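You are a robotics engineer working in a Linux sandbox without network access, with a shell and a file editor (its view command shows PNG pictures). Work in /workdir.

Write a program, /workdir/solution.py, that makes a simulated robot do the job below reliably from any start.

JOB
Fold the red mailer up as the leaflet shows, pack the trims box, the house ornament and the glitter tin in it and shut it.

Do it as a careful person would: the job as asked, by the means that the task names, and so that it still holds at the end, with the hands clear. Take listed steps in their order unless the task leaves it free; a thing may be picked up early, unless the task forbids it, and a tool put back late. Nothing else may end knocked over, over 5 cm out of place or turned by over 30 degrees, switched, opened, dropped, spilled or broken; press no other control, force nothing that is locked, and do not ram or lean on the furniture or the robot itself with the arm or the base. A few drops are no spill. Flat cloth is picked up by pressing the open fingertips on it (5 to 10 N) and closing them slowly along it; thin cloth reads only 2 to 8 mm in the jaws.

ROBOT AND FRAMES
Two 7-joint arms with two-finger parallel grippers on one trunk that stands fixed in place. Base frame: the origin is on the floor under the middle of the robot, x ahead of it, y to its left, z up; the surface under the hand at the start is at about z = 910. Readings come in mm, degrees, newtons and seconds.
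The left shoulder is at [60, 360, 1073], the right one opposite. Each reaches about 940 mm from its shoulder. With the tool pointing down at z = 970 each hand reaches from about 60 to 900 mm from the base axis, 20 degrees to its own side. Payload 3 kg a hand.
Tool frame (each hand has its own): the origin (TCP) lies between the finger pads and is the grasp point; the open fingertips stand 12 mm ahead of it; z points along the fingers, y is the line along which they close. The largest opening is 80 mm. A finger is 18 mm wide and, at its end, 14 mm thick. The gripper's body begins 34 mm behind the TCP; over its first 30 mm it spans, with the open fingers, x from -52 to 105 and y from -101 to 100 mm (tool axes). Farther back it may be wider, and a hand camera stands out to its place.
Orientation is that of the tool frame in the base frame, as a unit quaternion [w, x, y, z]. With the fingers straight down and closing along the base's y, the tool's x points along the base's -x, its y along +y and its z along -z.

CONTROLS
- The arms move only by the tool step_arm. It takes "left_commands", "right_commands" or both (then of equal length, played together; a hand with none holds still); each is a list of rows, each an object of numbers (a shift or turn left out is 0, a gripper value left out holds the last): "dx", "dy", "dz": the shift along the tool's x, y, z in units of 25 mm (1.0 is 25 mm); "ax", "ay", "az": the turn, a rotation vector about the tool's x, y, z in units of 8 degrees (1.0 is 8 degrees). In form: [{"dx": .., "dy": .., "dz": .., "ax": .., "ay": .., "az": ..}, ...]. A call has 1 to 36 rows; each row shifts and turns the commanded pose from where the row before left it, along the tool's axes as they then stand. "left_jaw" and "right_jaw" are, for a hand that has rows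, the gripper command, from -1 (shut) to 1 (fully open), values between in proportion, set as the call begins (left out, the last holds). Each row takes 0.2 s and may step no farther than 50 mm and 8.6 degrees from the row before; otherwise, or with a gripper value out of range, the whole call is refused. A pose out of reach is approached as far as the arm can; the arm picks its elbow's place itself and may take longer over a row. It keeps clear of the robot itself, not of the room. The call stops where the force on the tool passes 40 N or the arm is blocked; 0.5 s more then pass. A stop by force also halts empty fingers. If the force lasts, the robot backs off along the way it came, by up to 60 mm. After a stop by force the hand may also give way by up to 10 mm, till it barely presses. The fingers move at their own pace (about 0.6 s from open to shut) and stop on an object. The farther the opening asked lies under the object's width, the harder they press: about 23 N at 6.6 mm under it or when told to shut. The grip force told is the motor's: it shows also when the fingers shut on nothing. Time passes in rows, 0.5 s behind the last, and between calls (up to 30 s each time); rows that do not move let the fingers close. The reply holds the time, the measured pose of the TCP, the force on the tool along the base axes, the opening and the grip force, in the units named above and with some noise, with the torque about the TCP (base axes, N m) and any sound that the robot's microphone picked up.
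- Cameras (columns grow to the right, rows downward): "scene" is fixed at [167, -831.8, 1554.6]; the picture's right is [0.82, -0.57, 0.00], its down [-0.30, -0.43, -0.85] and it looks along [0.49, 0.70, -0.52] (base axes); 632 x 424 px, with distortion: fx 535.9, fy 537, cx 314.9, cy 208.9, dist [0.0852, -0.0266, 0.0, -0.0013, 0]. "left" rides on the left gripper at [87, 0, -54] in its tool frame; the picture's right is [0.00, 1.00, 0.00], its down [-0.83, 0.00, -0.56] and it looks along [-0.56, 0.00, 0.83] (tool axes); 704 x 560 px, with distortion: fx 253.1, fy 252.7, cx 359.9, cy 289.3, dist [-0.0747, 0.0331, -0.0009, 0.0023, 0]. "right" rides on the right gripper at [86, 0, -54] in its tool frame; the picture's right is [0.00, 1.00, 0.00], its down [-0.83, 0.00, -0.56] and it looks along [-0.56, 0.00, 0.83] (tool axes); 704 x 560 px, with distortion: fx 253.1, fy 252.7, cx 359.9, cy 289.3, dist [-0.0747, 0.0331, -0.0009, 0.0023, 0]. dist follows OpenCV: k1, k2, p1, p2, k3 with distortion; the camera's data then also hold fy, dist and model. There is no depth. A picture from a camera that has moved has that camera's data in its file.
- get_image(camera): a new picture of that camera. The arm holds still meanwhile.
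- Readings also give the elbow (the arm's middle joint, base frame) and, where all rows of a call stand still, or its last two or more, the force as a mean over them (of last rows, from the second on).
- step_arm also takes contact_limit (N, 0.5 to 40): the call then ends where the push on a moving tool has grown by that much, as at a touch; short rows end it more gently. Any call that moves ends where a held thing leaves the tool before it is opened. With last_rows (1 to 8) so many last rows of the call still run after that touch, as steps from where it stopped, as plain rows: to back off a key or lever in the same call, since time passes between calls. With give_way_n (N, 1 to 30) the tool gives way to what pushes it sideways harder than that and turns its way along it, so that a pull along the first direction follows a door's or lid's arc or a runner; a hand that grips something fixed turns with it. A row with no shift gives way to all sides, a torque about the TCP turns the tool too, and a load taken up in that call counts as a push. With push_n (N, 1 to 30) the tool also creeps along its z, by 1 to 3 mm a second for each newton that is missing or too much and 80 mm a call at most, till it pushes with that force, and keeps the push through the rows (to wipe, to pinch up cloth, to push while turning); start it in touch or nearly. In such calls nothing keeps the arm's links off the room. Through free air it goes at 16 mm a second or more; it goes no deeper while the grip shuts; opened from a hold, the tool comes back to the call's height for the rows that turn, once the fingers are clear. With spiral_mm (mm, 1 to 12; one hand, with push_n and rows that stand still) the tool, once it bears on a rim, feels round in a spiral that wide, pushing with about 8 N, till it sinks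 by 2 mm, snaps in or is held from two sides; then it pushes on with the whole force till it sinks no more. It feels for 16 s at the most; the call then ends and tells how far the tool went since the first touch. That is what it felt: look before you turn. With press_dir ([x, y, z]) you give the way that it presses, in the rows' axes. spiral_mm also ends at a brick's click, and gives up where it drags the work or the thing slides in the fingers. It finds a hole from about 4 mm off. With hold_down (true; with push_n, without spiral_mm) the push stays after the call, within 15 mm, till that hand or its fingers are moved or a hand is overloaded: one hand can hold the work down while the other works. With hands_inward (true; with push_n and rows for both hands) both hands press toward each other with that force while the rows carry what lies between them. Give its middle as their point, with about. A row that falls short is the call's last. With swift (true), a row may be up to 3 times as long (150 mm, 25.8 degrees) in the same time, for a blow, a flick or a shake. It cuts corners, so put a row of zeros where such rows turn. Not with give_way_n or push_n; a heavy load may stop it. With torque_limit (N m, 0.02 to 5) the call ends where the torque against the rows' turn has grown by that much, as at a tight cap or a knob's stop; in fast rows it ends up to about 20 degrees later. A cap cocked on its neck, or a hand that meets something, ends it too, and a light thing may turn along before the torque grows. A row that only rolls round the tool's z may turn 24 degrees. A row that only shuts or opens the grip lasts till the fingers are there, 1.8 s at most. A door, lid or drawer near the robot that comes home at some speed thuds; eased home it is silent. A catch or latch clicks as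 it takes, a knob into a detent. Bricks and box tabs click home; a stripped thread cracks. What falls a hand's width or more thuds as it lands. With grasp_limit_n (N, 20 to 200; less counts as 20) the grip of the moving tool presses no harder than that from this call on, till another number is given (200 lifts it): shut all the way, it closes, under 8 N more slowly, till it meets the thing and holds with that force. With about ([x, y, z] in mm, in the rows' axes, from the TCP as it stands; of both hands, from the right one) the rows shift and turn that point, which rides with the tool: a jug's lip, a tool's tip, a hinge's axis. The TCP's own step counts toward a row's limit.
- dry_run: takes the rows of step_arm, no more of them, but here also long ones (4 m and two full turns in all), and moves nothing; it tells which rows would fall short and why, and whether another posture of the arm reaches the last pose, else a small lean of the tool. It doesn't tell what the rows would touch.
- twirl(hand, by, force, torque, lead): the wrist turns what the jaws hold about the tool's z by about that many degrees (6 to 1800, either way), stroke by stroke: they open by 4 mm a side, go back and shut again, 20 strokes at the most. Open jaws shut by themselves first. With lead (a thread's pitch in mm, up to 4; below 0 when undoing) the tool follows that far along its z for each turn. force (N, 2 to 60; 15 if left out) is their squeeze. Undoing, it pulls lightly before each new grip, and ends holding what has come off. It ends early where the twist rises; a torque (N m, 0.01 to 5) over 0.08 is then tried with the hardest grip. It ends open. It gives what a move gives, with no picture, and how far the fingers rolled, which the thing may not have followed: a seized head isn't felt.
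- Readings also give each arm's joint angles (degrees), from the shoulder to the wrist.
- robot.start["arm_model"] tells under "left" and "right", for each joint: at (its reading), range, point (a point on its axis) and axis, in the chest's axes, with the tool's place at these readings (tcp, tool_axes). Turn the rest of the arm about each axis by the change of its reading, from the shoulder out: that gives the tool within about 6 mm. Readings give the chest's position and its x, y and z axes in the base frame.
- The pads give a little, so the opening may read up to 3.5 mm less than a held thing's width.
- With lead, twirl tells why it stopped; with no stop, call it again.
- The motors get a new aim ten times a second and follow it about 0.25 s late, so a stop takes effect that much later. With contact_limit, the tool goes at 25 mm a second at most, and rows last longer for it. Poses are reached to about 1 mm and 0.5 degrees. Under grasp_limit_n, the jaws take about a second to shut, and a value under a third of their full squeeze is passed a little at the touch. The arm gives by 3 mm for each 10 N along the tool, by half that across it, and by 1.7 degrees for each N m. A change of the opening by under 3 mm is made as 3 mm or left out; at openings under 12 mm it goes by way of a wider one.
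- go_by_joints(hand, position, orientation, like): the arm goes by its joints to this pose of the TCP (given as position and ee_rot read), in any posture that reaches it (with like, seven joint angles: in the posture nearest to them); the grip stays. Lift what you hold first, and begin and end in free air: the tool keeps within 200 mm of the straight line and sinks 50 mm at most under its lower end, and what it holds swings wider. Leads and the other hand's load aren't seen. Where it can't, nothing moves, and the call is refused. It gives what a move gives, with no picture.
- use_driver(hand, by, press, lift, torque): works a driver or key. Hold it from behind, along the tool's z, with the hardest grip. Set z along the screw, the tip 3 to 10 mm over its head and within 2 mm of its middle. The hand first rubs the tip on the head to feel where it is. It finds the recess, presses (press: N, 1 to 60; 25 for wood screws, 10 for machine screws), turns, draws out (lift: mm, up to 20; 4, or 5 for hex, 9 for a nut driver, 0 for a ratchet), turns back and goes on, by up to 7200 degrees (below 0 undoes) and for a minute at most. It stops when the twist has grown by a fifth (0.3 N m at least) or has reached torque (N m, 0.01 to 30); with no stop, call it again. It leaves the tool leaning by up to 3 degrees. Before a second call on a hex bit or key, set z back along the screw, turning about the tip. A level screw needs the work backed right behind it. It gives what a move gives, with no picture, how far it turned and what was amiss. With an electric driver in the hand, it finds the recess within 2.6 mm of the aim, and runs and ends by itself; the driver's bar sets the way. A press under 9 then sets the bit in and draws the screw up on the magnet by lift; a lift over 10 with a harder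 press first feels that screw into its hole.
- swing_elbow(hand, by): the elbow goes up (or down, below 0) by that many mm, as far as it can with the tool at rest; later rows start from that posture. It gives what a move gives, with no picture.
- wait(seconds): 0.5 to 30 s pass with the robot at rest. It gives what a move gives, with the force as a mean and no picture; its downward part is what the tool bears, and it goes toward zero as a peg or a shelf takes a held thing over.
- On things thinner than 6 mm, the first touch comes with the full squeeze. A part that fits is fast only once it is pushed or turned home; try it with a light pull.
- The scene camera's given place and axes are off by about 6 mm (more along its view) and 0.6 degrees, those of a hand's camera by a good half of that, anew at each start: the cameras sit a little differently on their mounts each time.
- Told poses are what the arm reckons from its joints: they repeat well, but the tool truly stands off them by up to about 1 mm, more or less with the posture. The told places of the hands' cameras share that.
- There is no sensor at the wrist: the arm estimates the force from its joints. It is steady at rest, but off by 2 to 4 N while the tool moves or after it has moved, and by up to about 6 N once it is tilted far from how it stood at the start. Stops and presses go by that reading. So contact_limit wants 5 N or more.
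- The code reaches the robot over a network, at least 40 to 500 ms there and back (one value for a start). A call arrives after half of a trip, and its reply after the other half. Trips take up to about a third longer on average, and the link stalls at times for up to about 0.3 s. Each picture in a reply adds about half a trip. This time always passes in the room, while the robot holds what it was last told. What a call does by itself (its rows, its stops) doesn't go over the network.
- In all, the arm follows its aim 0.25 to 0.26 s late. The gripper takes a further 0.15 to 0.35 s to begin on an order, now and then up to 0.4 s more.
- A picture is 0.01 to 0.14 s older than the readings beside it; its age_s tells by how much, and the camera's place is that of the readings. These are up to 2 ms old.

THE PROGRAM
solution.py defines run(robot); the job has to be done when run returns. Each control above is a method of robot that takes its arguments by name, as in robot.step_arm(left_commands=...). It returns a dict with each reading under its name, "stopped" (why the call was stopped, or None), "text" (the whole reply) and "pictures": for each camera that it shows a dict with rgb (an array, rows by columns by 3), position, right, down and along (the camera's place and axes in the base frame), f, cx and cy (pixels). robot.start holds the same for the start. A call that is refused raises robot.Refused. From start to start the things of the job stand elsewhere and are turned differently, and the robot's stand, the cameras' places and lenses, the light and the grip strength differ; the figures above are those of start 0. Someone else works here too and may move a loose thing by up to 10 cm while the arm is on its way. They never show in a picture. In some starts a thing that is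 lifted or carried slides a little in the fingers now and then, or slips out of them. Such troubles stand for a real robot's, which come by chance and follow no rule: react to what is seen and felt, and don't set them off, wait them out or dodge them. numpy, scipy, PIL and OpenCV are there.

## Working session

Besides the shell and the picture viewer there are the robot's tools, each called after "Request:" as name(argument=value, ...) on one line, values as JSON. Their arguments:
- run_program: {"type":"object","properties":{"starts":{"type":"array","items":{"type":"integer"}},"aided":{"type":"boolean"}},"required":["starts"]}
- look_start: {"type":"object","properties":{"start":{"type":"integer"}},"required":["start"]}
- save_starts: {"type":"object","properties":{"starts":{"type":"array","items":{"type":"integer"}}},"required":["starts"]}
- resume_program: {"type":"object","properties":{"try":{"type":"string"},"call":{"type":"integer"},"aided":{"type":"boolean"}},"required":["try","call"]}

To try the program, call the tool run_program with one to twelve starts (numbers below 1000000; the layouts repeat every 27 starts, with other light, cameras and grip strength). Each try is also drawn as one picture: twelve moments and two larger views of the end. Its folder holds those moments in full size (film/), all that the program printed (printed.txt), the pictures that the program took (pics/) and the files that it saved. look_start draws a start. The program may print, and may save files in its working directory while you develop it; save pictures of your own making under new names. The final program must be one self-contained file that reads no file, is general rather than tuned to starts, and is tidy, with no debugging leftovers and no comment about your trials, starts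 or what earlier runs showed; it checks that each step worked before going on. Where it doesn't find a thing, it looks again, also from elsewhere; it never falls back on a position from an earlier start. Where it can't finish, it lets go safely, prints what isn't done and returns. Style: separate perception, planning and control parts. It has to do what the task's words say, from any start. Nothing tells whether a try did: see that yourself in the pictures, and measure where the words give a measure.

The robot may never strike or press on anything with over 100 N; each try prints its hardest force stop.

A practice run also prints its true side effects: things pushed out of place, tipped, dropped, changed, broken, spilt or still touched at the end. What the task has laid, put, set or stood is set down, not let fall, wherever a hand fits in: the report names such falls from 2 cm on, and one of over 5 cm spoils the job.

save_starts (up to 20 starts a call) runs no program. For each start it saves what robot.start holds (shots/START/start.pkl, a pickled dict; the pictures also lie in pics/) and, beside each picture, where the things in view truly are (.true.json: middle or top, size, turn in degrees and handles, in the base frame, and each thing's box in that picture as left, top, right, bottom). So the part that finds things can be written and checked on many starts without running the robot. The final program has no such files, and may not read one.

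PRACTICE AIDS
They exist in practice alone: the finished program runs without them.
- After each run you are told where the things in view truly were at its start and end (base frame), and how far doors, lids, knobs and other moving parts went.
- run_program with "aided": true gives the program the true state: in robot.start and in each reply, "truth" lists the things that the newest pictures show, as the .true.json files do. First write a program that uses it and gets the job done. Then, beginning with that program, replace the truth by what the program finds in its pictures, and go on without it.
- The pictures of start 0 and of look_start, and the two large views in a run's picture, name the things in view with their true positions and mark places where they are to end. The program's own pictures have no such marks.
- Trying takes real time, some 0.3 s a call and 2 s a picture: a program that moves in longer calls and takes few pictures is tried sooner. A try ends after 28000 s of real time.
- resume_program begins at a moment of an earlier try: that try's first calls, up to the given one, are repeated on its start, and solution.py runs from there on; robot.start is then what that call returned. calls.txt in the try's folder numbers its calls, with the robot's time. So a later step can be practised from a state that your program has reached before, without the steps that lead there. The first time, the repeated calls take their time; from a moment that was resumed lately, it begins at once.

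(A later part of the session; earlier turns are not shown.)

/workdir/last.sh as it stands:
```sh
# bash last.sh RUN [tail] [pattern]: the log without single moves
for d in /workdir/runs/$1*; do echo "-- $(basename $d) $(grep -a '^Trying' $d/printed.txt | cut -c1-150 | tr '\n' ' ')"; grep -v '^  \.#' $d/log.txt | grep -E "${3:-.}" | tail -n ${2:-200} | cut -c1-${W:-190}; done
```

```bash
cd /workdir && cat src/p7_fold.py src/p8_run.py
```

```text
class Job(Layout):
    """The leaflet's steps and the packing. Each begins and ends with the hands at their lookouts."""

    def centre_box(self):
        """Brings the mailer, by its front wall, back to where the hands work best."""
        off = inverse(self.work_pose) @ self.world.mailer
        if np.linalg.norm(off[:2, 3]) > 15 or abs(yaw_of(off)) > 9:
            pose = self.hold_front("right", 30, 44)
            self.world.expect(self.work_pose)
            self.go("right", pose, step=10)
            self.arms.forget("right")
            self.let_go("right")
            self.look()

    def raise_front_wall(self):
        start = shift(y=-30) @ front_lift(0, 5)
        self.approach("left", raised(BASE_HOLD, 70), jaw=OPEN)
        self.approach("right", raised(start, 100), start, jaw=OPEN)
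        self.check_place("left")
        self.hold_down("left", BASE_HOLD)
        self.go("right", front_lift(0, 5), step=8)
        self.go("right", *map(front_lift, [*range(0, 30, 3), *range(30, 141, 5)]))
        angle = self.crease("right", "front", front_lift, FRONT_FINGER, range(146, 176, 3), 148)
        self.go("right", *[front_lift(a, 3) for a in range(angle - 5, 70, -5)])
        self.arms.forget("right")
        self.go("right", shift(60, 0, 80) @ self.here("right"))
        self.arms.ease_off("left", 80)
        self.look({"front": 84, "right front ear": -5, "left front ear": -5})
        self.require(["front"], 78, 92)
        self.work_pose = self.room.edge_pose(self.work_pose[1, 3], np.clip(560 - self.room.edge[0], 66, 110))

    def raise_back_wall(self):
        self.centre_box()
        self.lift_by_wing()
        self.hold_down("right", MIDDLE_HOLD)
        self.go("left", *[folded(("back", a)) @ wing_pinch(10) for a in (*range(58, 77, 3), *range(73, 54, -3))])
        self.arms.ease_off("right", 90)
        self.go("right", raised(FLAP_HOLD, 70), raised(FLAP_HOLD, 50))
        self.hold_down("right", FLAP_HOLD)
        self.go("left", lid_lever(55), jaw=OPEN, step=12)
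        self.go("left", *map(lid_lever, sweep(58, 143, 4)))
        self.arms.ease_off("right", 120)
        self.go("right", raised(back_press(125), 100), back_press(122), jaw=0, settle=True)
        self.go("right", *map(back_press, range(126, 151, 3)))
        angle = self.crease("right", "back", back_press, FRONT_PAD, sweep(153, 168, 2.5), 148.5)
        self.go("right", *map(back_press, np.arange(angle - 4, 122, -4)), raised(back_press(125), 60),
                shift(200, 0, 100) @ back_press(125))
        self.go("left", *map(lid_lever, range(140, 73, -6)))
        self.go("left", shift(x=70) @ self.here("left"), settle=True)
        self.look({"back": 83, "lid": 0, "right back ear": -8, "left back ear": -8})
        self.require(["back"], 76, 92)

    def lift_by_wing(self):
        """Rolls the blank up by its front wall so that the left hand can pinch a wing, and lays it
        down again with the lid raised."""
        def wing(roll, pitch, fold, *pinch):
            return tipped(roll, -END_U, pitch) @ folded(("back", fold)) @ wing_pinch(*pinch)

        def over_base(pitch):
            return shift(*apply(tipped(0, 1, pitch), (30, -3, CARD)) - (30, -3, CARD)) @ MIDDLE_HOLD

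        catch, shares = wing(26, -11, 0, 0, -47, -10, 165), sweep(0, 1, 1 / 15)[1:]
        self.approach("left", backed(catch, 70), jaw=OPEN)
        grip = self.hold_front("right", 30)
        self.go("right", *[tipped(26 * k, END_U, 5 * k) @ grip for k in sweep(0.1, 1, 0.1)])
        self.go("left", catch, step=10)
        self.go_both(right=[tipped(26 - 26 * k, END_U, 5 + 5 * k) @ grip for k in shares],
                     left=[wing(26 - 26 * k, 43 * k - 11, 10 * k, 10 * k, 47 * k - 47, 15 * k - 10, 165 + 18 * k)
                           for k in shares])
        self.shut_on_card("left")
        self.let_go("right", 50, 70)
        self.go("right", raised(over_base(32), 60), raised(over_base(32), 2), jaw=60)
        self.go_both(right=[raised(over_base(32 - 32 * k), 1) for k in shares],
                     left=[wing(0, 32 - 32 * k, 10 + 46 * k, 10) for k in shares])

    def fold_ears(self, hand):
        self.centre_box()
        self.hold_front(OTHER[hand], 72, 53.5, 24)
        self.fold_back_ear(hand, self.world.state["back"])
        self.fold_front_ear(hand, self.world.state["front"])
        self.let_go(OTHER[hand])
        ears = [f"{hand} back ear", f"{hand} front ear"]
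        self.look({**dict.fromkeys(ears, 71), "back": self.world.state["back"] - 2})
        self.require(ears, 58, 100)

    def fold_back_ear(self, hand, wall):
        def beside(skew, out, off):
            way = folded(("back", wall), ("back ear", 32))[:3, :3] @ (out, 0, off)
            return shift(*way) @ back_ear_pinch(32, wall, skew)

        self.approach(hand, raised(beside(25, 65, 8), 50), beside(25, 50, 8), jaw=OPEN)
        self.go(hand, beside(25, 17, 8), beside(25, 15, -6), beside(38, 0, -6), step=10)
        self.go(hand, back_ear_pinch(32, wall), jaw=0)
        self.shut_on_card(hand)
        self.go(hand, *[back_ear_pinch(a, np.interp(a, (32, 50), (wall, 80))) for a in sweep(38, 90, 6)])
        self.go(hand, *[shift(x=-4) @ back_ear_pinch(90, 80)] * 3, jaw=14)
        pushing = back_ear_pinch(90, 80, 27)
        self.go(hand, shift(x=-8) @ pushing, shift(x=-36) @ pushing, step=5)
        way_out = ((-28, -9, 0), (-14, -15, 1), (4, -17, 2), (14, -17, 4), (14, -30, 50))
        self.go(hand, *[shift(*offset) @ pushing for offset in way_out], step=8)
        self.arms.forget(hand)

    def fold_front_ear(self, hand, wall):
        start, end = front_ear_pinch(22, wall), front_ear_pinch(122, wall)
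        self.go(hand, shift(x=45) @ backed(start, 90), backed(start, 70), jaw=60, settle=True)
        self.go(hand, start, step=15)
        self.arms.set_jaws(hand, 5.5)
        self.go(hand, *[front_ear_pinch(a, wall) for a in sweep(27, 122, 5.3)])
        self.go(hand, *[end @ shift(y=7)] * 2, jaw=14)
        self.go(hand, *[end @ shift(y=10)] * 2)
        self.go(hand, *[front_ear_pinch(a, wall) for a in sweep(122, 76, 6.6)])
        self.let_go(hand, 24)
        self.arms.forget(hand)
        self.go(hand, shift(60, 0, 40) @ self.here(hand))

    def roll_first_side(self):
        """The right side, with both walls held upright so that their ears let the top down."""
        self.centre_box()
        grip = self.hold_front("left", 45)
        self.raise_side("right", grip, END_U)
        self.go("left", folded(("front", 90 - self.world.state["front"])) @ grip, step=3)
        self.go("right", *map(side_roll, range(68, 153, 4)))
        self.let_go("left", 20)
        self.arms.forget("left")
        self.go("left", shift(40, 0, 170) @ self.here("left"), shift(30, -40, 70) @ lid_prop(90), jaw=0)
        self.go("left", raised(lid_prop(63), 50), lid_prop(63))
        self.go("left", lid_prop(91), step=10)
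        self.lock_side("right")
        self.go("left", lid_prop(86), raised(lid_prop(86), 55), shift(120, -100, 55) @ lid_prop(86))
        self.check_side("right")

    def roll_second_side(self):
        """The left side, whose ears are pressed in further first, now that the walls are stiff."""
        self.centre_box()
        grip = self.hold_front("right", 58)
        for wall in ("back", "front"):
            near = shift(x=18) @ ear_press(wall, 70)
            clear = shift(25, -15 * (wall == "back"), 45) @ near
            if wall == "back":
                self.approach("left", clear, jaw=OPEN)
            self.go("left", clear, near, settle=True)
            self.go("left", *[ear_press(wall, a) for a in (*range(62, 163, 5), *range(155, 60, -8))], near, clear)
            self.arms.forget("left")
        self.raise_side("left", grip, 100)
        self.go("left", *map(side_roll, range(68, 153, 4)))
        self.let_go("right", 20)
        self.arms.forget("right")
        self.go("right", shift(120, 0, 40) @ self.here("right"))
        self.lock_side("left")
        self.check_side("left")

    def raise_side(self, hand, grip, pivot):
        """Rolls the mailer up for a finger to get under the side flap, which stays on the finger as
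        the mailer is laid down again."""
        roll, shares = bearing(np.sqrt((pivot + 220) ** 2 - 140 ** 2), 140), sweep(0, 1, 1 / 15)[1:]
        under = side_catch(roll, -pivot, 0, 30)
        self.go(hand, make_pose(LOBBY, under), jaw=ROLL_OPENING)
        self.go(hand, shift(36, 0, 35) @ under, settle=True)
        self.go(OTHER[hand], *[tipped(roll * k, pivot) @ grip for k in sweep(0.1, 1, 0.1)])
        self.go(hand, under, step=15)
        self.go_both(**{OTHER[hand]: [tipped(roll - roll * k, pivot) @ grip for k in shares],
                        hand: [side_catch(roll - roll * k, -pivot, 65 * k * (0.7 + 0.3 * k), 30 - 30 * k)
                               for k in shares]})

    def lock_side(self, hand):
        """Rolls the inner wall in, pinches it to the outer one and presses its tabs into the slots."""
        arms = self.arms
        self.go(hand, *map(side_roll, range(156, 237, 4)))
        for opening in (38, 28):
            self.go(hand, *[side_pinch(opening, 49, 18)] * 3, jaw=opening)
        self.go(hand, *[side_pinch(14, 46)] * 3, jaw=18)
        for _ in range(10):
            self.go(hand, *[side_pinch(11, 46)] * 4, jaw=7.5)
            if arms.opening(hand) < 10.5:
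                break
            arms.set_jaws(hand, arms.opening(hand) + 5, rows=2)
        arms.clicks = 0
        for _ in range(5):
            self.go(hand, *[side_pinch(11, 42)] * 2, jaw=14)
            if arms.set_jaws(hand, 8.6) <= 9.9:
                self.press_tabs(hand)
            if arms.clicks:
                break
        arms.forget(hand)
        self.let_go(hand)

    def press_tabs(self, hand):
        """Presses on the wall's top with the palm, till the tabs have clicked and are seated."""
        z = 34.0
        for _ in range(8):
            clicked = self.arms.clicks
            self.go(hand, *[side_pinch(11, z)] * 3)
            force = self.arms.force(hand)[2]
            if clicked and force > 27:
                break
            z -= np.clip((30 - force) / 2, -2, 6)
        self.go(hand, *[side_pinch(11, 41)] * 3)

    def check_side(self, hand):
        walls = [f"{hand} {name}" for name in ("outer", "top", "inner")]
        self.look({**dict.fromkeys([*walls, f"{hand} front ear", f"{hand} back ear"], 90), "front": 88, "back": 88})
        if not self.arms.clicks:
            raise Trouble(f"the {hand} wall's tabs didn't click home")
        self.require(walls[:1], 84, 96)

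    def pack(self, name):
        arms, side = self.arms, SLOTS[name]
        if not plan_grasps(self.room_for(name), name, self.world.things[name], plain=True):
            self.park(name, self.taken_places([]))
        hand, grasp = self.pick_up(name, plain=True)
        facing = turn("z", -90 - yaw_of(grasp))
        self.carry(hand, name, grasp, self.world.mailer @ shift(20 * side, -30, 100) @ facing @ grasp)
        arms.forget(hand)
        self.check_place(hand)
        seen = self.feel_load(hand, name, grasp)
        slide = apply(inverse(grasp), (0, 0, 9)) - apply(inverse(seen), (0, 0, 9))
        end = self.world.mailer @ slot_pose(name) @ facing @ grasp @ shift(slide[0], 0, min(slide[2], 0))
        inward = -side * self.world.mailer[:3, 0]

        def over(height, way):
            return shift(*inward * way) @ raised(end, height)

        arms.move({hand: [over(82, 12)]}, step=20, carrying=True, settle=True)
        arms.move({hand: [over(12, 8), over(2, 0), end]}, step=12, carrying=True)
        arms.move({hand: [end, end, over(0, 1.5), over(0, 1.5)]}, {hand: arms.opening(hand) + 7})
        arms.forget(hand)
        arms.move({hand: [over(25, 6), over(90, 12)]}, step=15)
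        self.world.things[name] = self.world.mailer @ shift(53 * side, 3, CARD) @ facing
        if not self.world.track_thing([arms.view(hand)], name):
            raise Trouble(f"the {name} isn't seen in the box")

    def fold_wing(self, hand):
        self.look()
        self.centre_box()
        self.hold_front(OTHER[hand], 58, 52)
        start = shift(y=12) @ wing_press(0)
        self.approach(hand, shift(50, -50, 60) @ start, shift(45, 0, 20) @ start, start, jaw=OPEN)
        self.go(hand, *map(wing_press, (*range(0, 100, 6), *range(102, 175, 4), *range(168, 70, -8))),
                shift(30, -20, 20) @ wing_press(72))
        self.arms.forget(hand)
        self.let_go(OTHER[hand])
        self.look({f"{hand} wing": 93})
        self.require([f"{hand} wing"], 86, 100)

    def shut_lid(self):
        """Folds the tuck flap, brings the lid down by it and presses the lid home."""
        self.approach("left", shift(90, 0, 90) @ TOP_HOLD, raised(TOP_HOLD, 20), jaw=70)
        start = tuck_fork(0, 0, 15)
        self.approach("right", shift(30, -40, 10) @ backed(start, 50), backed(start, 50), jaw=50)
        self.check_place("left")
        self.hold_down("left", TOP_HOLD, 22)
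        self.go("right", start, step=15)
        self.go("right", *[tuck_fork(0, 6, 9)] * 4, jaw=5.5)
        self.go("right", *[tuck_fork(-11 * a / 82, a, np.interp(a, (6, 82), (9, 12))) for a in sweep(11, 82, 5.5)])
        self.go("right", *[tuck_fork(-11 * k, 42 + 40 * k, 12 * k) for k in sweep(7 / 8, 0, 1 / 8)])
        self.let_go("right", 30, 45)
        self.arms.forget("right")
        start, end = tuck_steer(-2), tuck_steer(71)
        self.go("right", shift(0, -70, 35) @ start, raised(start, 20), start, jaw=0, settle=True)
        self.go("right", *map(tuck_steer, (*range(0, 48, 2), *range(48, 72))))
        self.go("right", shift(0, -14, 1) @ end, step=2)
        self.arms.forget("right")
        self.go("right", shift(0, -60, 15) @ end)
        self.arms.ease_off("left", 8)
        self.go("left", shift(70, 0, 30) @ self.here("left"))
        self.go("right", shift(0, -80, 90) @ end, raised(lid_press(55), 30), lid_press(55))
        self.go("right", *map(lid_press, (*range(58, 77, 3), *sweep(77, 93, 0.9))), *[lid_press(93)] * 10)
        self.go("right", raised(lid_press(93), 90), step=10)
        self.look({"lid": 91, "tuck": 88})
        self.require(["lid"], 86)

    def steps(self):
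        return [("find the mailer and the things", self.survey),
                ("lay the blank out", self.lay_out),
                ("raise the front wall", self.raise_front_wall),
                ("raise the back wall", self.raise_back_wall),
                *[(f"fold the {hand} ears in", partial(self.fold_ears, hand)) for hand in ("left", "right")],
                ("roll the right wall in", self.roll_first_side),
                ("roll the left wall in", self.roll_second_side),
                *[(f"pack the {name}", partial(self.pack, name)) for name in SLOTS],
                *[(f"fold the {hand} wing", partial(self.fold_wing, hand)) for hand in ("left", "right")],
                ("shut the lid", self.shut_lid)]

    def attempt(self, name, step):
        """Does a step, and does it again after a trouble. Tells whether it got done."""
        for _ in range(self.TRIES):
            try:
                step()
                return True
            except Trouble as trouble:
                print(f"Trying to {name}: {trouble}.")
                return False
        return False

    TRIES = 1


def run(robot):
    job = Job(robot)
    steps = job.steps()
    for index, (name, step) in enumerate(steps):
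        if not job.attempt(name, step):
            print("Not done:", "; ".join(name for name, _ in steps[index:]))
            return
    print("The mailer is folded, packed and shut.")
```

Request:
run_program(starts=[2,4,7,10], aided=true)

```text
start 2: the program ran to its end; ended at 78 s after 48 calls; force stops 0; side effects: mailer is still touched; mailer left side is still touched; picture: runs/083_start2/film.png
truly, at the start (base frame, mm): red mailer middle [630.0, 126.0, 911.0], turned -92.0 degrees; trims box middle [798.0, -95.0, 919.0], turned 25.0 degrees; red mailer inside top [634.0, 126.0, 913.0], turned -92.0 degrees; house ornament middle [500.0, -160.0, 919.0], turned -166.0 degrees; glitter tin middle [640.0, -185.0, 919.0], turned -36.0 degrees; red door gable middle [502.0, -350.0, 975.0], turned -135.0 degrees; window wall middle [442.0, -290.0, 949.0], turned -135.0 degrees; window wall middle [472.0, -320.0, 949.0], turned -135.0 degrees; snowy tree middle [565.0, -257.0, 957.0], turned -90.0 degrees; blue window gable middle [531.0, -380.0, 975.0], turned -135.0 degrees; red mailer left front ear middle [546.0, 248.0, 911.0], turned to -0.0 degrees (shut 90.0, open 0.0); red mailer front wall middle [542.0, 129.0, 911.0], turned to 0.0 degrees (shut 90.0, open 0.0); snowy tree middle [618.0, -310.0, 957.0], turned -90.0 degrees; red mailer left outer wall middle [633.0, 259.0, 911.0], turned to -0.0 degrees (shut 90.0, open 0.0); wall holder middle [487.0, -335.0, 919.0], turned -135.0 degrees; red mailer left wall top middle [634.0, 296.0, 911.0], turned to 0.0 degrees (shut 90.0, open 0.0)
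truly, at the end (base frame, mm): red mailer middle [551.0, 150.0, 911.0], turned -90.0 degrees; trims box middle [798.0, -95.0, 919.0], turned 25.0 degrees; red mailer inside top [555.0, 150.0, 913.0], turned -90.0 degrees; house ornament middle [500.0, -160.0, 919.0], turned -166.0 degrees; glitter tin middle [640.0, -185.0, 919.0], turned -36.0 degrees; red mailer right front ear middle [465.0, 31.0, 912.0], turned to 0.2 degrees (shut 90.0, open 0.0); red mailer left outer wall middle [551.0, 283.0, 911.0], turned to 0.0 degrees (shut 90.0, open 0.0); red mailer front wall middle [463.0, 150.0, 912.0], turned to -0.0 degrees (shut 90.0, open 0.0); red mailer back wall middle [639.0, 150.0, 911.0], turned to 0.0 degrees (shut 90.0, open 0.0); red mailer left back ear middle [638.0, 269.0, 912.0], turned to 0.3 degrees (shut 90.0, open 0.0); red mailer right outer wall middle [551.0, 18.0, 912.0], turned to 0.0 degrees (shut 90.0, open 0.0); red mailer left wall top middle [551.0, 320.0, 912.0], turned to 0.1 degrees (shut 90.0, open 0.0); red mailer left front ear middle [464.0, 269.0, 912.0], turned to 0.1 degrees (shut 90.0, open 0.0); red mailer right wall top middle [551.0, -20.0, 912.0], turned to 0.0 degrees (shut 90.0, open 0.0); red mailer left inner wall middle [551.0, 357.0, 912.0], turned to -0.0 degrees (shut 90.0, open 0.0); dishwasher start button middle [462.0, 132.0, 791.0], slid to -0.0 (shut 0.0, open 2.0)
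truly, parts that move: red mailer left front ear turns from 90 (shut) to 0 (open) degrees: -0 at the start, -0 to 0.1 on the way, 0.1 at the end; red mailer front wall turns from 90 (shut) to 0 (open) degrees: 0 at the start, -0.1 to 0 on the way, -0 at the end; red mailer left outer wall turns from 90 (shut) to 0 (open) degrees: -0 at the start, -0 to -0 on the way, 0 at the end; red mailer left wall top turns from 90 (shut) to 0 (open) degrees: 0 at the start, 0 to 0.1 on the way, 0.1 at the end; red mailer right wall top turns from 90 (shut) to 0 (open) degrees: 0 at the start, 0 to 0 on the way, 0 at the end; red mailer right outer wall turns from 90 (shut) to 0 (open) degrees: -0 at the start, -0 to 0.1 on the way, 0 at the end; red mailer right inner wall turns from 90 (shut) to 0 (open) degrees: 0 at the start, 0 to 0 on the way, 0 at the end; red mailer left inner wall turns from 90 (shut) to 0 (open) degrees: 0 at the start, 0 to 0 on the way, -0 at the end
Trying to raise the front wall: a move of the right hand is out of reach.

start 4: the program ran to its end; ended at 38 s after 27 calls; force stops 1, the hardest at 40 N; side effects: mailer left front ear is still touched; mailer right back ear is still touched; mailer right side is still touched; picture: runs/083_start4/film.png
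truly, at the start (base frame, mm): red mailer middle [636.0, 121.0, 911.0], turned -96.0 degrees; trims box middle [799.0, -124.0, 919.0], turned -98.0 degrees; red mailer inside top [640.0, 120.0, 913.0], turned -96.0 degrees; house ornament middle [598.0, -211.0, 919.0], turned -33.0 degrees; glitter tin middle [725.0, -208.0, 919.0], turned -158.0 degrees; window wall middle [492.0, -340.0, 949.0], turned -135.0 degrees; red door gable middle [552.0, -400.0, 975.0], turned -135.0 degrees; window wall middle [522.0, -370.0, 949.0], turned -135.0 degrees; red mailer left front ear middle [562.0, 248.0, 911.0], turned to -0.0 degrees (shut 90.0, open 0.0); blue window gable middle [581.0, -429.0, 975.0], turned -135.0 degrees; red mailer left outer wall middle [650.0, 252.0, 911.0], turned to -0.0 degrees (shut 90.0, open 0.0); red mailer left wall top middle [654.0, 290.0, 911.0], turned to 0.0 degrees (shut 90.0, open 0.0); snowy tree middle [615.0, -307.0, 957.0], turned -90.0 degrees; red mailer left inner wall middle [658.0, 326.0, 911.0], turned to 0.0 degrees (shut 90.0, open 0.0); red mailer front wall middle [548.0, 130.0, 911.0], turned to 0.0 degrees (shut 90.0, open 0.0); wall holder middle [537.0, -385.0, 919.0], turned -135.0 degrees
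truly, at the end (base frame, mm): red mailer middle [607.0, 128.0, 911.0], turned -91.0 degrees; trims box middle [799.0, -124.0, 919.0], turned -98.0 degrees; red mailer inside top [611.0, 128.0, 913.0], turned -91.0 degrees; house ornament middle [598.0, -211.0, 919.0], turned -33.0 degrees; glitter tin middle [725.0, -208.0, 919.0], turned -158.0 degrees; red mailer left front ear middle [523.0, 249.0, 912.0], turned to 0.0 degrees (shut 90.0, open 0.0); red mailer right back ear middle [691.0, 7.0, 912.0], turned to 0.2 degrees (shut 90.0, open 0.0); red mailer right wall top middle [604.0, -42.0, 911.0], turned to 0.0 degrees (shut 90.0, open 0.0); red mailer right outer wall middle [605.0, -4.0, 911.0], turned to 0.0 degrees (shut 90.0, open 0.0); red mailer left wall top middle [611.0, 298.0, 911.0], turned to 0.0 degrees (shut 90.0, open 0.0); red mailer left outer wall middle [610.0, 261.0, 911.0], turned to 0.0 degrees (shut 90.0, open 0.0); red mailer right inner wall middle [603.0, -78.0, 912.0], turned to 0.0 degrees (shut 90.0, open 0.0); red mailer left inner wall middle [612.0, 335.0, 912.0], turned to 0.0 degrees (shut 90.0, open 0.0); red mailer right lid wing middle [779.0, 12.0, 912.0], turned to 0.0 degrees (shut 90.0, open 0.0); dishwasher program dial middle [503.0, 365.0, 797.0], turned to 0.0 degrees (shut 0.0, open 240.0); red mailer right front ear middle [518.0, 11.0, 912.0], turned to 0.0 degrees (shut 90.0, open 0.0)
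truly, parts that move: red mailer left front ear turns from 90 (shut) to 0 (open) degrees: -0 at the start, -0 to 0.1 on the way, 0 at the end; red mailer left outer wall turns from 90 (shut) to 0 (open) degrees: -0 at the start, -0 to -0 on the way, 0 at the end; red mailer left wall top turns from 90 (shut) to 0 (open) degrees: 0 at the start, 0 to 0 on the way, 0 at the end; red mailer left inner wall turns from 90 (shut) to 0 (open) degrees: 0 at the start, 0 to 0 on the way, 0 at the end; red mailer front wall turns from 90 (shut) to 0 (open) degrees: 0 at the start, 0 to 0 on the way, 0 at the end; red mailer right wall top turns from 90 (shut) to 0 (open) degrees: 0 at the start, 0 to 0 on the way, 0 at the end; red mailer right outer wall turns from 90 (shut) to 0 (open) degrees: -0 at the start, -0 to -0 on the way, 0 at the end; red mailer right inner wall turns from 90 (shut) to 0 (open) degrees: 0 at the start, 0 to 0 on the way, 0 at the end
Trying to lay the blank out: stopped in row 5 (left hand): the force on the tool passed its limit at 40 N (the readings are from after the stop).

start 7: the program ran to its end; ended at 62 s after 50 calls; force stops 0; side effects: none; picture: runs/083_start7/film.png
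truly, at the start (base frame, mm): red mailer middle [662.0, 98.0, 911.0], turned -70.0 degrees; trims box middle [624.0, -204.0, 919.0], turned -88.0 degrees; red mailer inside top [666.0, 100.0, 913.0], turned -70.0 degrees; house ornament middle [511.0, -281.0, 919.0], turned 54.0 degrees; glitter tin middle [800.0, -138.0, 919.0], turned -178.0 degrees; red mailer left wall top middle [605.0, 258.0, 911.0], turned to 0.0 degrees (shut 90.0, open 0.0); red mailer left outer wall middle [617.0, 223.0, 911.0], turned to -0.0 degrees (shut 90.0, open 0.0); red mailer left inner wall middle [592.0, 293.0, 911.0], turned to 0.0 degrees (shut 90.0, open 0.0); red mailer left back ear middle [703.0, 240.0, 911.0], turned to 0.0 degrees (shut 90.0, open 0.0); dishwasher tablet middle [620.0, 360.0, 917.0], turned -66.0 degrees; red mailer left front ear middle [540.0, 181.0, 911.0], turned to -0.0 degrees (shut 90.0, open 0.0); snowy tree middle [565.0, -357.0, 957.0], turned -90.0 degrees; dishwasher tablet middle [635.0, 420.0, 917.0], turned -78.0 degrees; window wall middle [442.0, -390.0, 949.0], turned -135.0 degrees; window wall middle [472.0, -420.0, 949.0], turned -135.0 degrees; red mailer left lid wing middle [788.0, 263.0, 911.0], turned to 0.0 degrees (shut 90.0, open 0.0)
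truly, at the end (base frame, mm): red mailer middle [662.0, 98.0, 911.0], turned -70.0 degrees; trims box middle [624.0, -204.0, 919.0], turned -88.0 degrees; red mailer inside top [666.0, 100.0, 913.0], turned -70.0 degrees; house ornament middle [511.0, -281.0, 919.0], turned 54.0 degrees; glitter tin middle [800.0, -138.0, 919.0], turned -178.0 degrees; red mailer right front ear middle [621.0, -43.0, 911.0], turned to -0.0 degrees (shut 90.0, open 0.0); red mailer right inner wall middle [732.0, -96.0, 911.0], turned to 0.0 degrees (shut 90.0, open 0.0); red mailer right wall top middle [720.0, -61.0, 911.0], turned to 0.0 degrees (shut 90.0, open 0.0); red mailer right outer wall middle [707.0, -26.0, 911.0], turned to -0.0 degrees (shut 90.0, open 0.0); dishwasher tablet middle [620.0, 360.0, 917.0], turned -66.0 degrees; red mailer left inner wall middle [592.0, 293.0, 911.0], turned to 0.0 degrees (shut 90.0, open 0.0); dishwasher tablet middle [635.0, 420.0, 917.0], turned -78.0 degrees; snowy tree middle [565.0, -357.0, 957.0], turned -90.0 degrees; dishwasher tablet middle [620.0, 480.0, 917.0], turned -90.0 degrees; red mailer left wall top middle [605.0, 258.0, 911.0], turned to 0.0 degrees (shut 90.0, open 0.0); red mailer front wall middle [580.0, 69.0, 911.0], turned to 0.0 degrees (shut 90.0, open 0.0)
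truly, parts that move: red mailer left wall top turns from 90 (shut) to 0 (open) degrees: 0 at the start, 0 to 0 on the way, 0 at the end; red mailer left outer wall turns from 90 (shut) to 0 (open) degrees: -0 at the start, -0 to -0 on the way, -0 at the end; red mailer left inner wall turns from 90 (shut) to 0 (open) degrees: 0 at the start, 0 to 0 on the way, 0 at the end; red mailer left back ear turns from 90 (shut) to 0 (open) degrees: 0 at the start, 0 to 0 on the way, 0 at the end; red mailer left front ear turns from 90 (shut) to 0 (open) degrees: -0 at the start, -0 to -0 on the way, -0 at the end; red mailer left lid wing turns from 90 (shut) to 0 (open) degrees: 0 at the start, 0 to 0 on the way, 0 at the end; red mailer right front ear turns from 90 (shut) to 0 (open) degrees: -0 at the start, -0 to -0 on the way, -0 at the end; red mailer right outer wall turns from 90 (shut) to 0 (open) degrees: -0 at the start, -0 to -0 on the way, -0 at the end
Trying to lay the blank out: the trims box could not be taken.

start 10: the program ran to its end; ended at 37 s after 27 calls; force stops 1, the hardest at 40 N; side effects: mailer left front ear is still touched; mailer right back ear is still touched; mailer right side is still touched; picture: runs/083_start10/film.png
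truly, at the start (base frame, mm): red mailer middle [644.0, 163.0, 911.0], turned -100.0 degrees; trims box middle [775.0, -152.0, 919.0], turned -19.0 degrees; red mailer inside top [648.0, 162.0, 913.0], turned -100.0 degrees; house ornament middle [576.0, -144.0, 919.0], turned -101.0 degrees; glitter tin middle [680.0, -134.0, 919.0], turned -9.0 degrees; window wall middle [492.0, -290.0, 949.0], turned -135.0 degrees; window wall middle [522.0, -320.0, 949.0], turned -135.0 degrees; red door gable middle [552.0, -350.0, 975.0], turned -135.0 degrees; blue window gable middle [581.0, -380.0, 975.0], turned -135.0 degrees; wall holder middle [537.0, -335.0, 919.0], turned -135.0 degrees; snowy tree middle [615.0, -257.0, 957.0], turned -90.0 degrees; snowy tree middle [668.0, -310.0, 957.0], turned -90.0 degrees; red mailer left front ear middle [579.0, 295.0, 911.0], turned to -0.0 degrees (shut 90.0, open 0.0); red mailer left outer wall middle [666.0, 294.0, 911.0], turned to -0.0 degrees (shut 90.0, open 0.0); red mailer right inner wall middle [609.0, -41.0, 911.0], turned to 0.0 degrees (shut 90.0, open 0.0); red mailer left wall top middle [673.0, 331.0, 911.0], turned to 0.0 degrees (shut 90.0, open 0.0)
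truly, at the end (base frame, mm): red mailer middle [600.0, 174.0, 912.0], turned -93.0 degrees; trims box middle [775.0, -152.0, 919.0], turned -19.0 degrees; red mailer inside top [604.0, 174.0, 913.0], turned -93.0 degrees; glitter tin middle [680.0, -134.0, 919.0], turned -9.0 degrees; red mailer right back ear middle [681.0, 52.0, 912.0], turned to -0.0 degrees (shut 90.0, open 0.0); red mailer left front ear middle [519.0, 297.0, 912.0], turned to 0.6 degrees (shut 90.0, open 0.0); red mailer right wall top middle [592.0, 5.0, 912.0], turned to 0.0 degrees (shut 90.0, open 0.0); red mailer right outer wall middle [594.0, 42.0, 912.0], turned to 0.0 degrees (shut 90.0, open 0.0); red mailer left wall top middle [608.0, 344.0, 912.0], turned to 0.0 degrees (shut 90.0, open 0.0); red mailer left outer wall middle [606.0, 307.0, 912.0], turned to 0.0 degrees (shut 90.0, open 0.0); red mailer right inner wall middle [591.0, -32.0, 912.0], turned to 0.0 degrees (shut 90.0, open 0.0); red mailer left inner wall middle [610.0, 381.0, 912.0], turned to 0.0 degrees (shut 90.0, open 0.0); red mailer right lid wing middle [769.0, 54.0, 912.0], turned to 0.0 degrees (shut 90.0, open 0.0); dishwasher program dial middle [503.0, 415.0, 797.0], turned to 0.0 degrees (shut 0.0, open 240.0); red mailer right front ear middle [508.0, 60.0, 912.0], turned to 0.1 degrees (shut 90.0, open 0.0); red mailer back wall middle [688.0, 170.0, 912.0], turned to 0.0 degrees (shut 90.0, open 0.0)
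truly, parts that move: red mailer left front ear turns from 90 (shut) to 0 (open) degrees: -0 at the start, -0 to 0.6 on the way, 0.6 at the end; red mailer left outer wall turns from 90 (shut) to 0 (open) degrees: -0 at the start, -0 to -0 on the way, 0 at the end; red mailer right inner wall turns from 90 (shut) to 0 (open) degrees: 0 at the start, 0 to 0 on the way, 0 at the end; red mailer left wall top turns from 90 (shut) to 0 (open) degrees: 0 at the start, 0 to 0 on the way, 0 at the end; red mailer right wall top turns from 90 (shut) to 0 (open) degrees: 0 at the start, 0 to 0 on the way, 0 at the end; red mailer right outer wall turns from 90 (shut) to 0 (open) degrees: -0 at the start, -0 to -0 on the way, 0 at the end; red mailer left inner wall turns from 90 (shut) to 0 (open) degrees: 0 at the start, 0 to 0 on the way, 0 at the end; red mailer right back ear turns from 90 (shut) to 0 (open) degrees: 0 at the start, 0 to 0 on the way, -0 at the end
Trying to lay the blank out: stopped in row 7 (left hand): the force on the tool passed its limit at 40 N (the readings are from after the stop).
```

```bash
cd /workdir && W=260 bash last.sh 083; for s in 4 10; do tail -n 8 runs/083_start$s/log.txt | cut -c1-220; done; tail -n 25 runs/083_start7/log.txt | cut -c1-200
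```

```text
-- 083_start10 Trying to lay the blank out: stopped in row 7 (left hand): the force on the tool passed its limit at 40 N (the readings are from after the stop). 
== 0 find the mailer and the things call 0 t=0
 #13 calibrate 0.00 [ 643  163 -100] err [-1.   0.3  0.1]
== 1 lay the blank out call 13 t=14
 #17 lay_out>look_at_blank 0.95 [ 643  163 -100] err [-1.2  0.4  0.2]
 #22 slide>check_place 0.88 [ 643  164 -100] err [-0.8  0.6  0.2]
  #27 lay_out>slide:1577 stopped in row 7 (left hand): the force on the tool passed its limit at 40 N (the readings are from after the 
== FAILED lay the blank out
-- 083_start2 Trying to raise the front wall: a move of the right hand is out of reach. 
== 0 find the mailer and the things call 0 t=0
 #13 calibrate 0.00 [630 125 -92] err [-0.3 -0.9  0.2]
== 1 lay the blank out call 13 t=17
 #17 lay_out>look_at_blank 0.95 [630 125 -92] err [-0.4 -0.6  0.3]
 #22 slide>check_place 0.81 [629 124 -92] err [-0.8 -1.5  0.3]
 #33 lay_out>look_at_blank 0.95 [551 149 -90] err [ 0.5 -0.8 -0.1]
== 2 raise the front wall call 33 t=54
 #42 raise_front_wall>check_place 0.77 [552 150 -90] err [ 0.6 -0.4 -0.1]
  #48 DRY raise_front_wall>_in_reach:1302 right hand would fall short: row 12, 13, 14, 15, 16, 17, 19 (row 12: joint 3 at its end (1 is at the shoulder); short by 5.0 mm and 4.0 degrees; another posture of the arm reaches the last pose)
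== FAILED raise the front wall
-- 083_start4 Trying to lay the blank out: stopped in row 5 (left hand): the force on the tool passed its limit at 40 N (the readings are from after the stop). 
== 0 find the mailer and the things call 0 t=0
 #13 calibrate 0.00 [635 121 -96] err [-0.8  0.2 -0.1]
== 1 lay the blank out call 13 t=15
 #17 lay_out>look_at_blank 0.96 [635 121 -96] err [-0.9  0.  -0.1]
 #22 slide>check_place 0.83 [635 122 -96] err [-0.7  1.2 -0. ]
  #27 lay_out>slide:1577 stopped in row 5 (left hand): the force on the tool passed its limit at 40 N (the readings are from after the 
== FAILED lay the blank out
-- 083_start7 Trying to lay the blank out: the trims box could not be taken. 
== 0 find the mailer and the things call 0 t=0
 #13 calibrate 0.00 [661 101 -70] err [-0.7  2.6 -0.3]
== 1 lay the blank out call 13 t=14
 #19 trims box False [ 624 -200  -88] err (array([0. , 3.6, 0. , 0.4]), 0) [ 274.2 -137.9    9. ]
 #28 trims box False [ 625 -202  -88] err (array([ 1. ,  2.3,  0. , -0.3]), 0) [ 274.2 -137.9    9. ]
 #37 trims box False [ 625 -202  -88] err (array([ 1.1,  2.5,  0. , -0.2]), 0) [ 274.2 -137.9    9. ]
 #46 trims box False [ 625 -202  -88] err (array([ 1.2,  2.3,  0. , -0.4]), 0) [ 274.2 -137.9    9. ]
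== FAILED lay the blank out
  .#20 t=31 lay_out>slide:1572 r p[689 -52 982] F[ 0 -1  0] w0.0 l p[581 293 982] F[ 1  1 -1] w0.0 
 #22 slide>check_place 0.83 [635 122 -96] err [-0.7  1.2 -0. ]
  .#23 t=34 lay_out>slide:1574 r p[690 -52 930] F[ 0 -1  0] w0.0 l p[581 294 930] F[0 1 0] w0.0 
  .#24 t=35 lay_out>slide:1575 r p[689 -52 922] F[ 1 -2  1] w0.0 l p[580 294 922] F[1 0 3] w0.0 
  .#25 t=36 lay_out>slide:1576 r p[683 -43 922] F[ 0 -2 -1] w0.0 l p[587 286 922] F[-1  3  1] w0.0 
  .#27 t=38 lay_out>slide:1577 r p[668 -31 923] F[ 0 -4 -2] w0.0 l p[541 289 922] F[0 4 1] w0.0 
  #27 lay_out>slide:1577 stopped in row 5 (left hand): the force on the tool passed its limit at 40 N (the readings are from after the 
== FAILED lay the blank out
  .#20 t=30 lay_out>slide:1572 r p[685 -13 982] F[ 2 -1  0] w0.0 l p[600 339 982] F[ 1 -1  1] w0.0 
 #22 slide>check_place 0.88 [ 643  164 -100] err [-0.8  0.6  0.2]
  .#23 t=32 lay_out>slide:1574 r p[686 -12 931] F[0 0 0] w0.0 l p[600 340 930] F[-2  1  2] w0.0 
  .#24 t=33 lay_out>slide:1575 r p[686 -13 922] F[ 0 -1  2] w0.0 l p[600 340 922] F[-2  1  2] w0.0 
  .#25 t=34 lay_out>slide:1576 r p[679  -4 922] F[ 0 -2  1] w0.0 l p[606 331 922] F[-2  0  2] w0.0 
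  .#27 t=37 lay_out>slide:1577 r p[657  14 923] F[ 4 -5  2] w0.0 l p[535 341 922] F[-2  6  0] w9.4 
  #27 lay_out>slide:1577 stopped in row 7 (left hand): the force on the tool passed its limit at 40 N (the readings are from after the 
== FAILED lay the blank out
  .#6 t=9 survey>overlook:1413 r p[ 485    4 1106] F[0 0 0] w80.0 l p[ 486  249 1105] F[1 2 1] w80.0 
  .#10 t=14 survey>overlook:1413 r p[ 637 -121 1145] F[0 0 0] w80.0 l p[ 635  375 1145] F[0 1 2] w80.0 
 #13 calibrate 0.00 [661 101 -70] err [-0.7  2.6 -0.3]
== 1 lay the blank out call 13 t=14
  .#16 t=23 stand_by>travel:1454 l p[ 430  390 1191] F[1 0 2] w80.0 
  .#18 t=28 park>pick_up:1487 r p[ 617 -200 1024] F[1 0 1] w70.1 
 #19 trims box False [ 624 -200  -88] err (array([0. , 3.6, 0. , 0.4]), 0) [ 274.2 -137.9    9. ]
  .#20 t=30 stand_by>travel:1454 l p[ 430  390 1190] F[1 0 2] w80.0 
  .#22 t=32 seek>travel:1454 r p[ 599 -150 1201] F[1 0 0] w70.1 
  .#25 t=35 stand_by>travel:1454 l p[ 430  390 1190] F[0 1 2] w80.0 
  .#27 t=38 park>pick_up:1487 r p[ 618 -202 1024] F[1 1 2] w70.1 
 #28 trims box False [ 625 -202  -88] err (array([ 1. ,  2.3,  0. , -0.3]), 0) [ 274.2 -137.9    9. ]
  .#29 t=40 stand_by>travel:1454 l p[ 430  390 1190] F[1 1 2] w80.0 
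  .#31 t=42 seek>travel:1454 r p[ 600 -151 1202] F[0 1 0] w70.1 
  .#34 t=45 stand_by>travel:1454 l p[ 429  390 1190] F[0 1 2] w80.0 
  .#36 t=47 park>pick_up:1487 r p[ 619 -202 1024] F[0 0 0] w70.1 
 #37 trims box False [ 625 -202  -88] err (array([ 1.1,  2.5,  0. , -0.2]), 0) [ 274.2 -137.9    9. ]
  .#38 t=50 stand_by>travel:1454 l p[ 430  391 1190] F[0 1 2] w80.0 
  .#40 t=52 seek>travel:1454 r p[ 599 -150 1200] F[1 0 0] w70.1 
  .#43 t=54 stand_by>travel:1454 l p[ 430  389 1190] F[0 1 2] w80.0 
  .#45 t=57 park>pick_up:1487 r p[ 619 -203 1024] F[1 0 1] w70.1 
 #46 trims box False [ 625 -202  -88] err (array([ 1.2,  2.3,  0. , -0.4]), 0) [ 274.2 -137.9    9. ]
  .#47 t=59 stand_by>travel:1454 l p[ 430  391 1190] F[0 0 2] w80.0 
  .#49 t=62 seek>travel:1454 r p[ 601 -149 1201] F[1 0 0] w70.1 
== FAILED lay the blank out
```

```bash
cd /workdir && ls runs/083_start10 runs/083_start10/film runs/083_start7/pics; cat runs/083_start10/calls.txt | tail -n 5 | cut -c1-600
```

```text
runs/083_start10:
calls.txt
film
film.png
job0.pkl
job1.pkl
log.txt
pics
printed.txt
solution.py
survey.pkl

runs/083_start10/film:
00_0s.png
01_9s.png
02_9s.png
03_14s.png
04_14s.png
05_19s.png
06_19s.png
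07_25s.png
08_30s.png
09_37s.png
10_37s.png
11_37s.png

runs/083_start7/pics:
000_left.json
000_left.png
000_right.json
000_right.png
000_scene.json
000_scene.png
003_right.json
003_right.png
004_left.json
004_left.png
008_right.json
008_right.png
009_left.json
009_left.png
013_right.json
013_right.png
014_left.json
014_left.png
015_scene.json
015_scene.png
023_right.json
023_right.png
027_right.json
027_right.png
033_right.json
033_right.png
038_right.json
038_right.png
044_right.json
044_right.png
048_right.json
048_right.png
054_right.json
054_right.png
059_right.json
059_right.png
23 31.9 s step_arm
24 33.0 s step_arm
25 34.4 s step_arm
26 34.5 s dry_run
27 36.6 s step_arm
```

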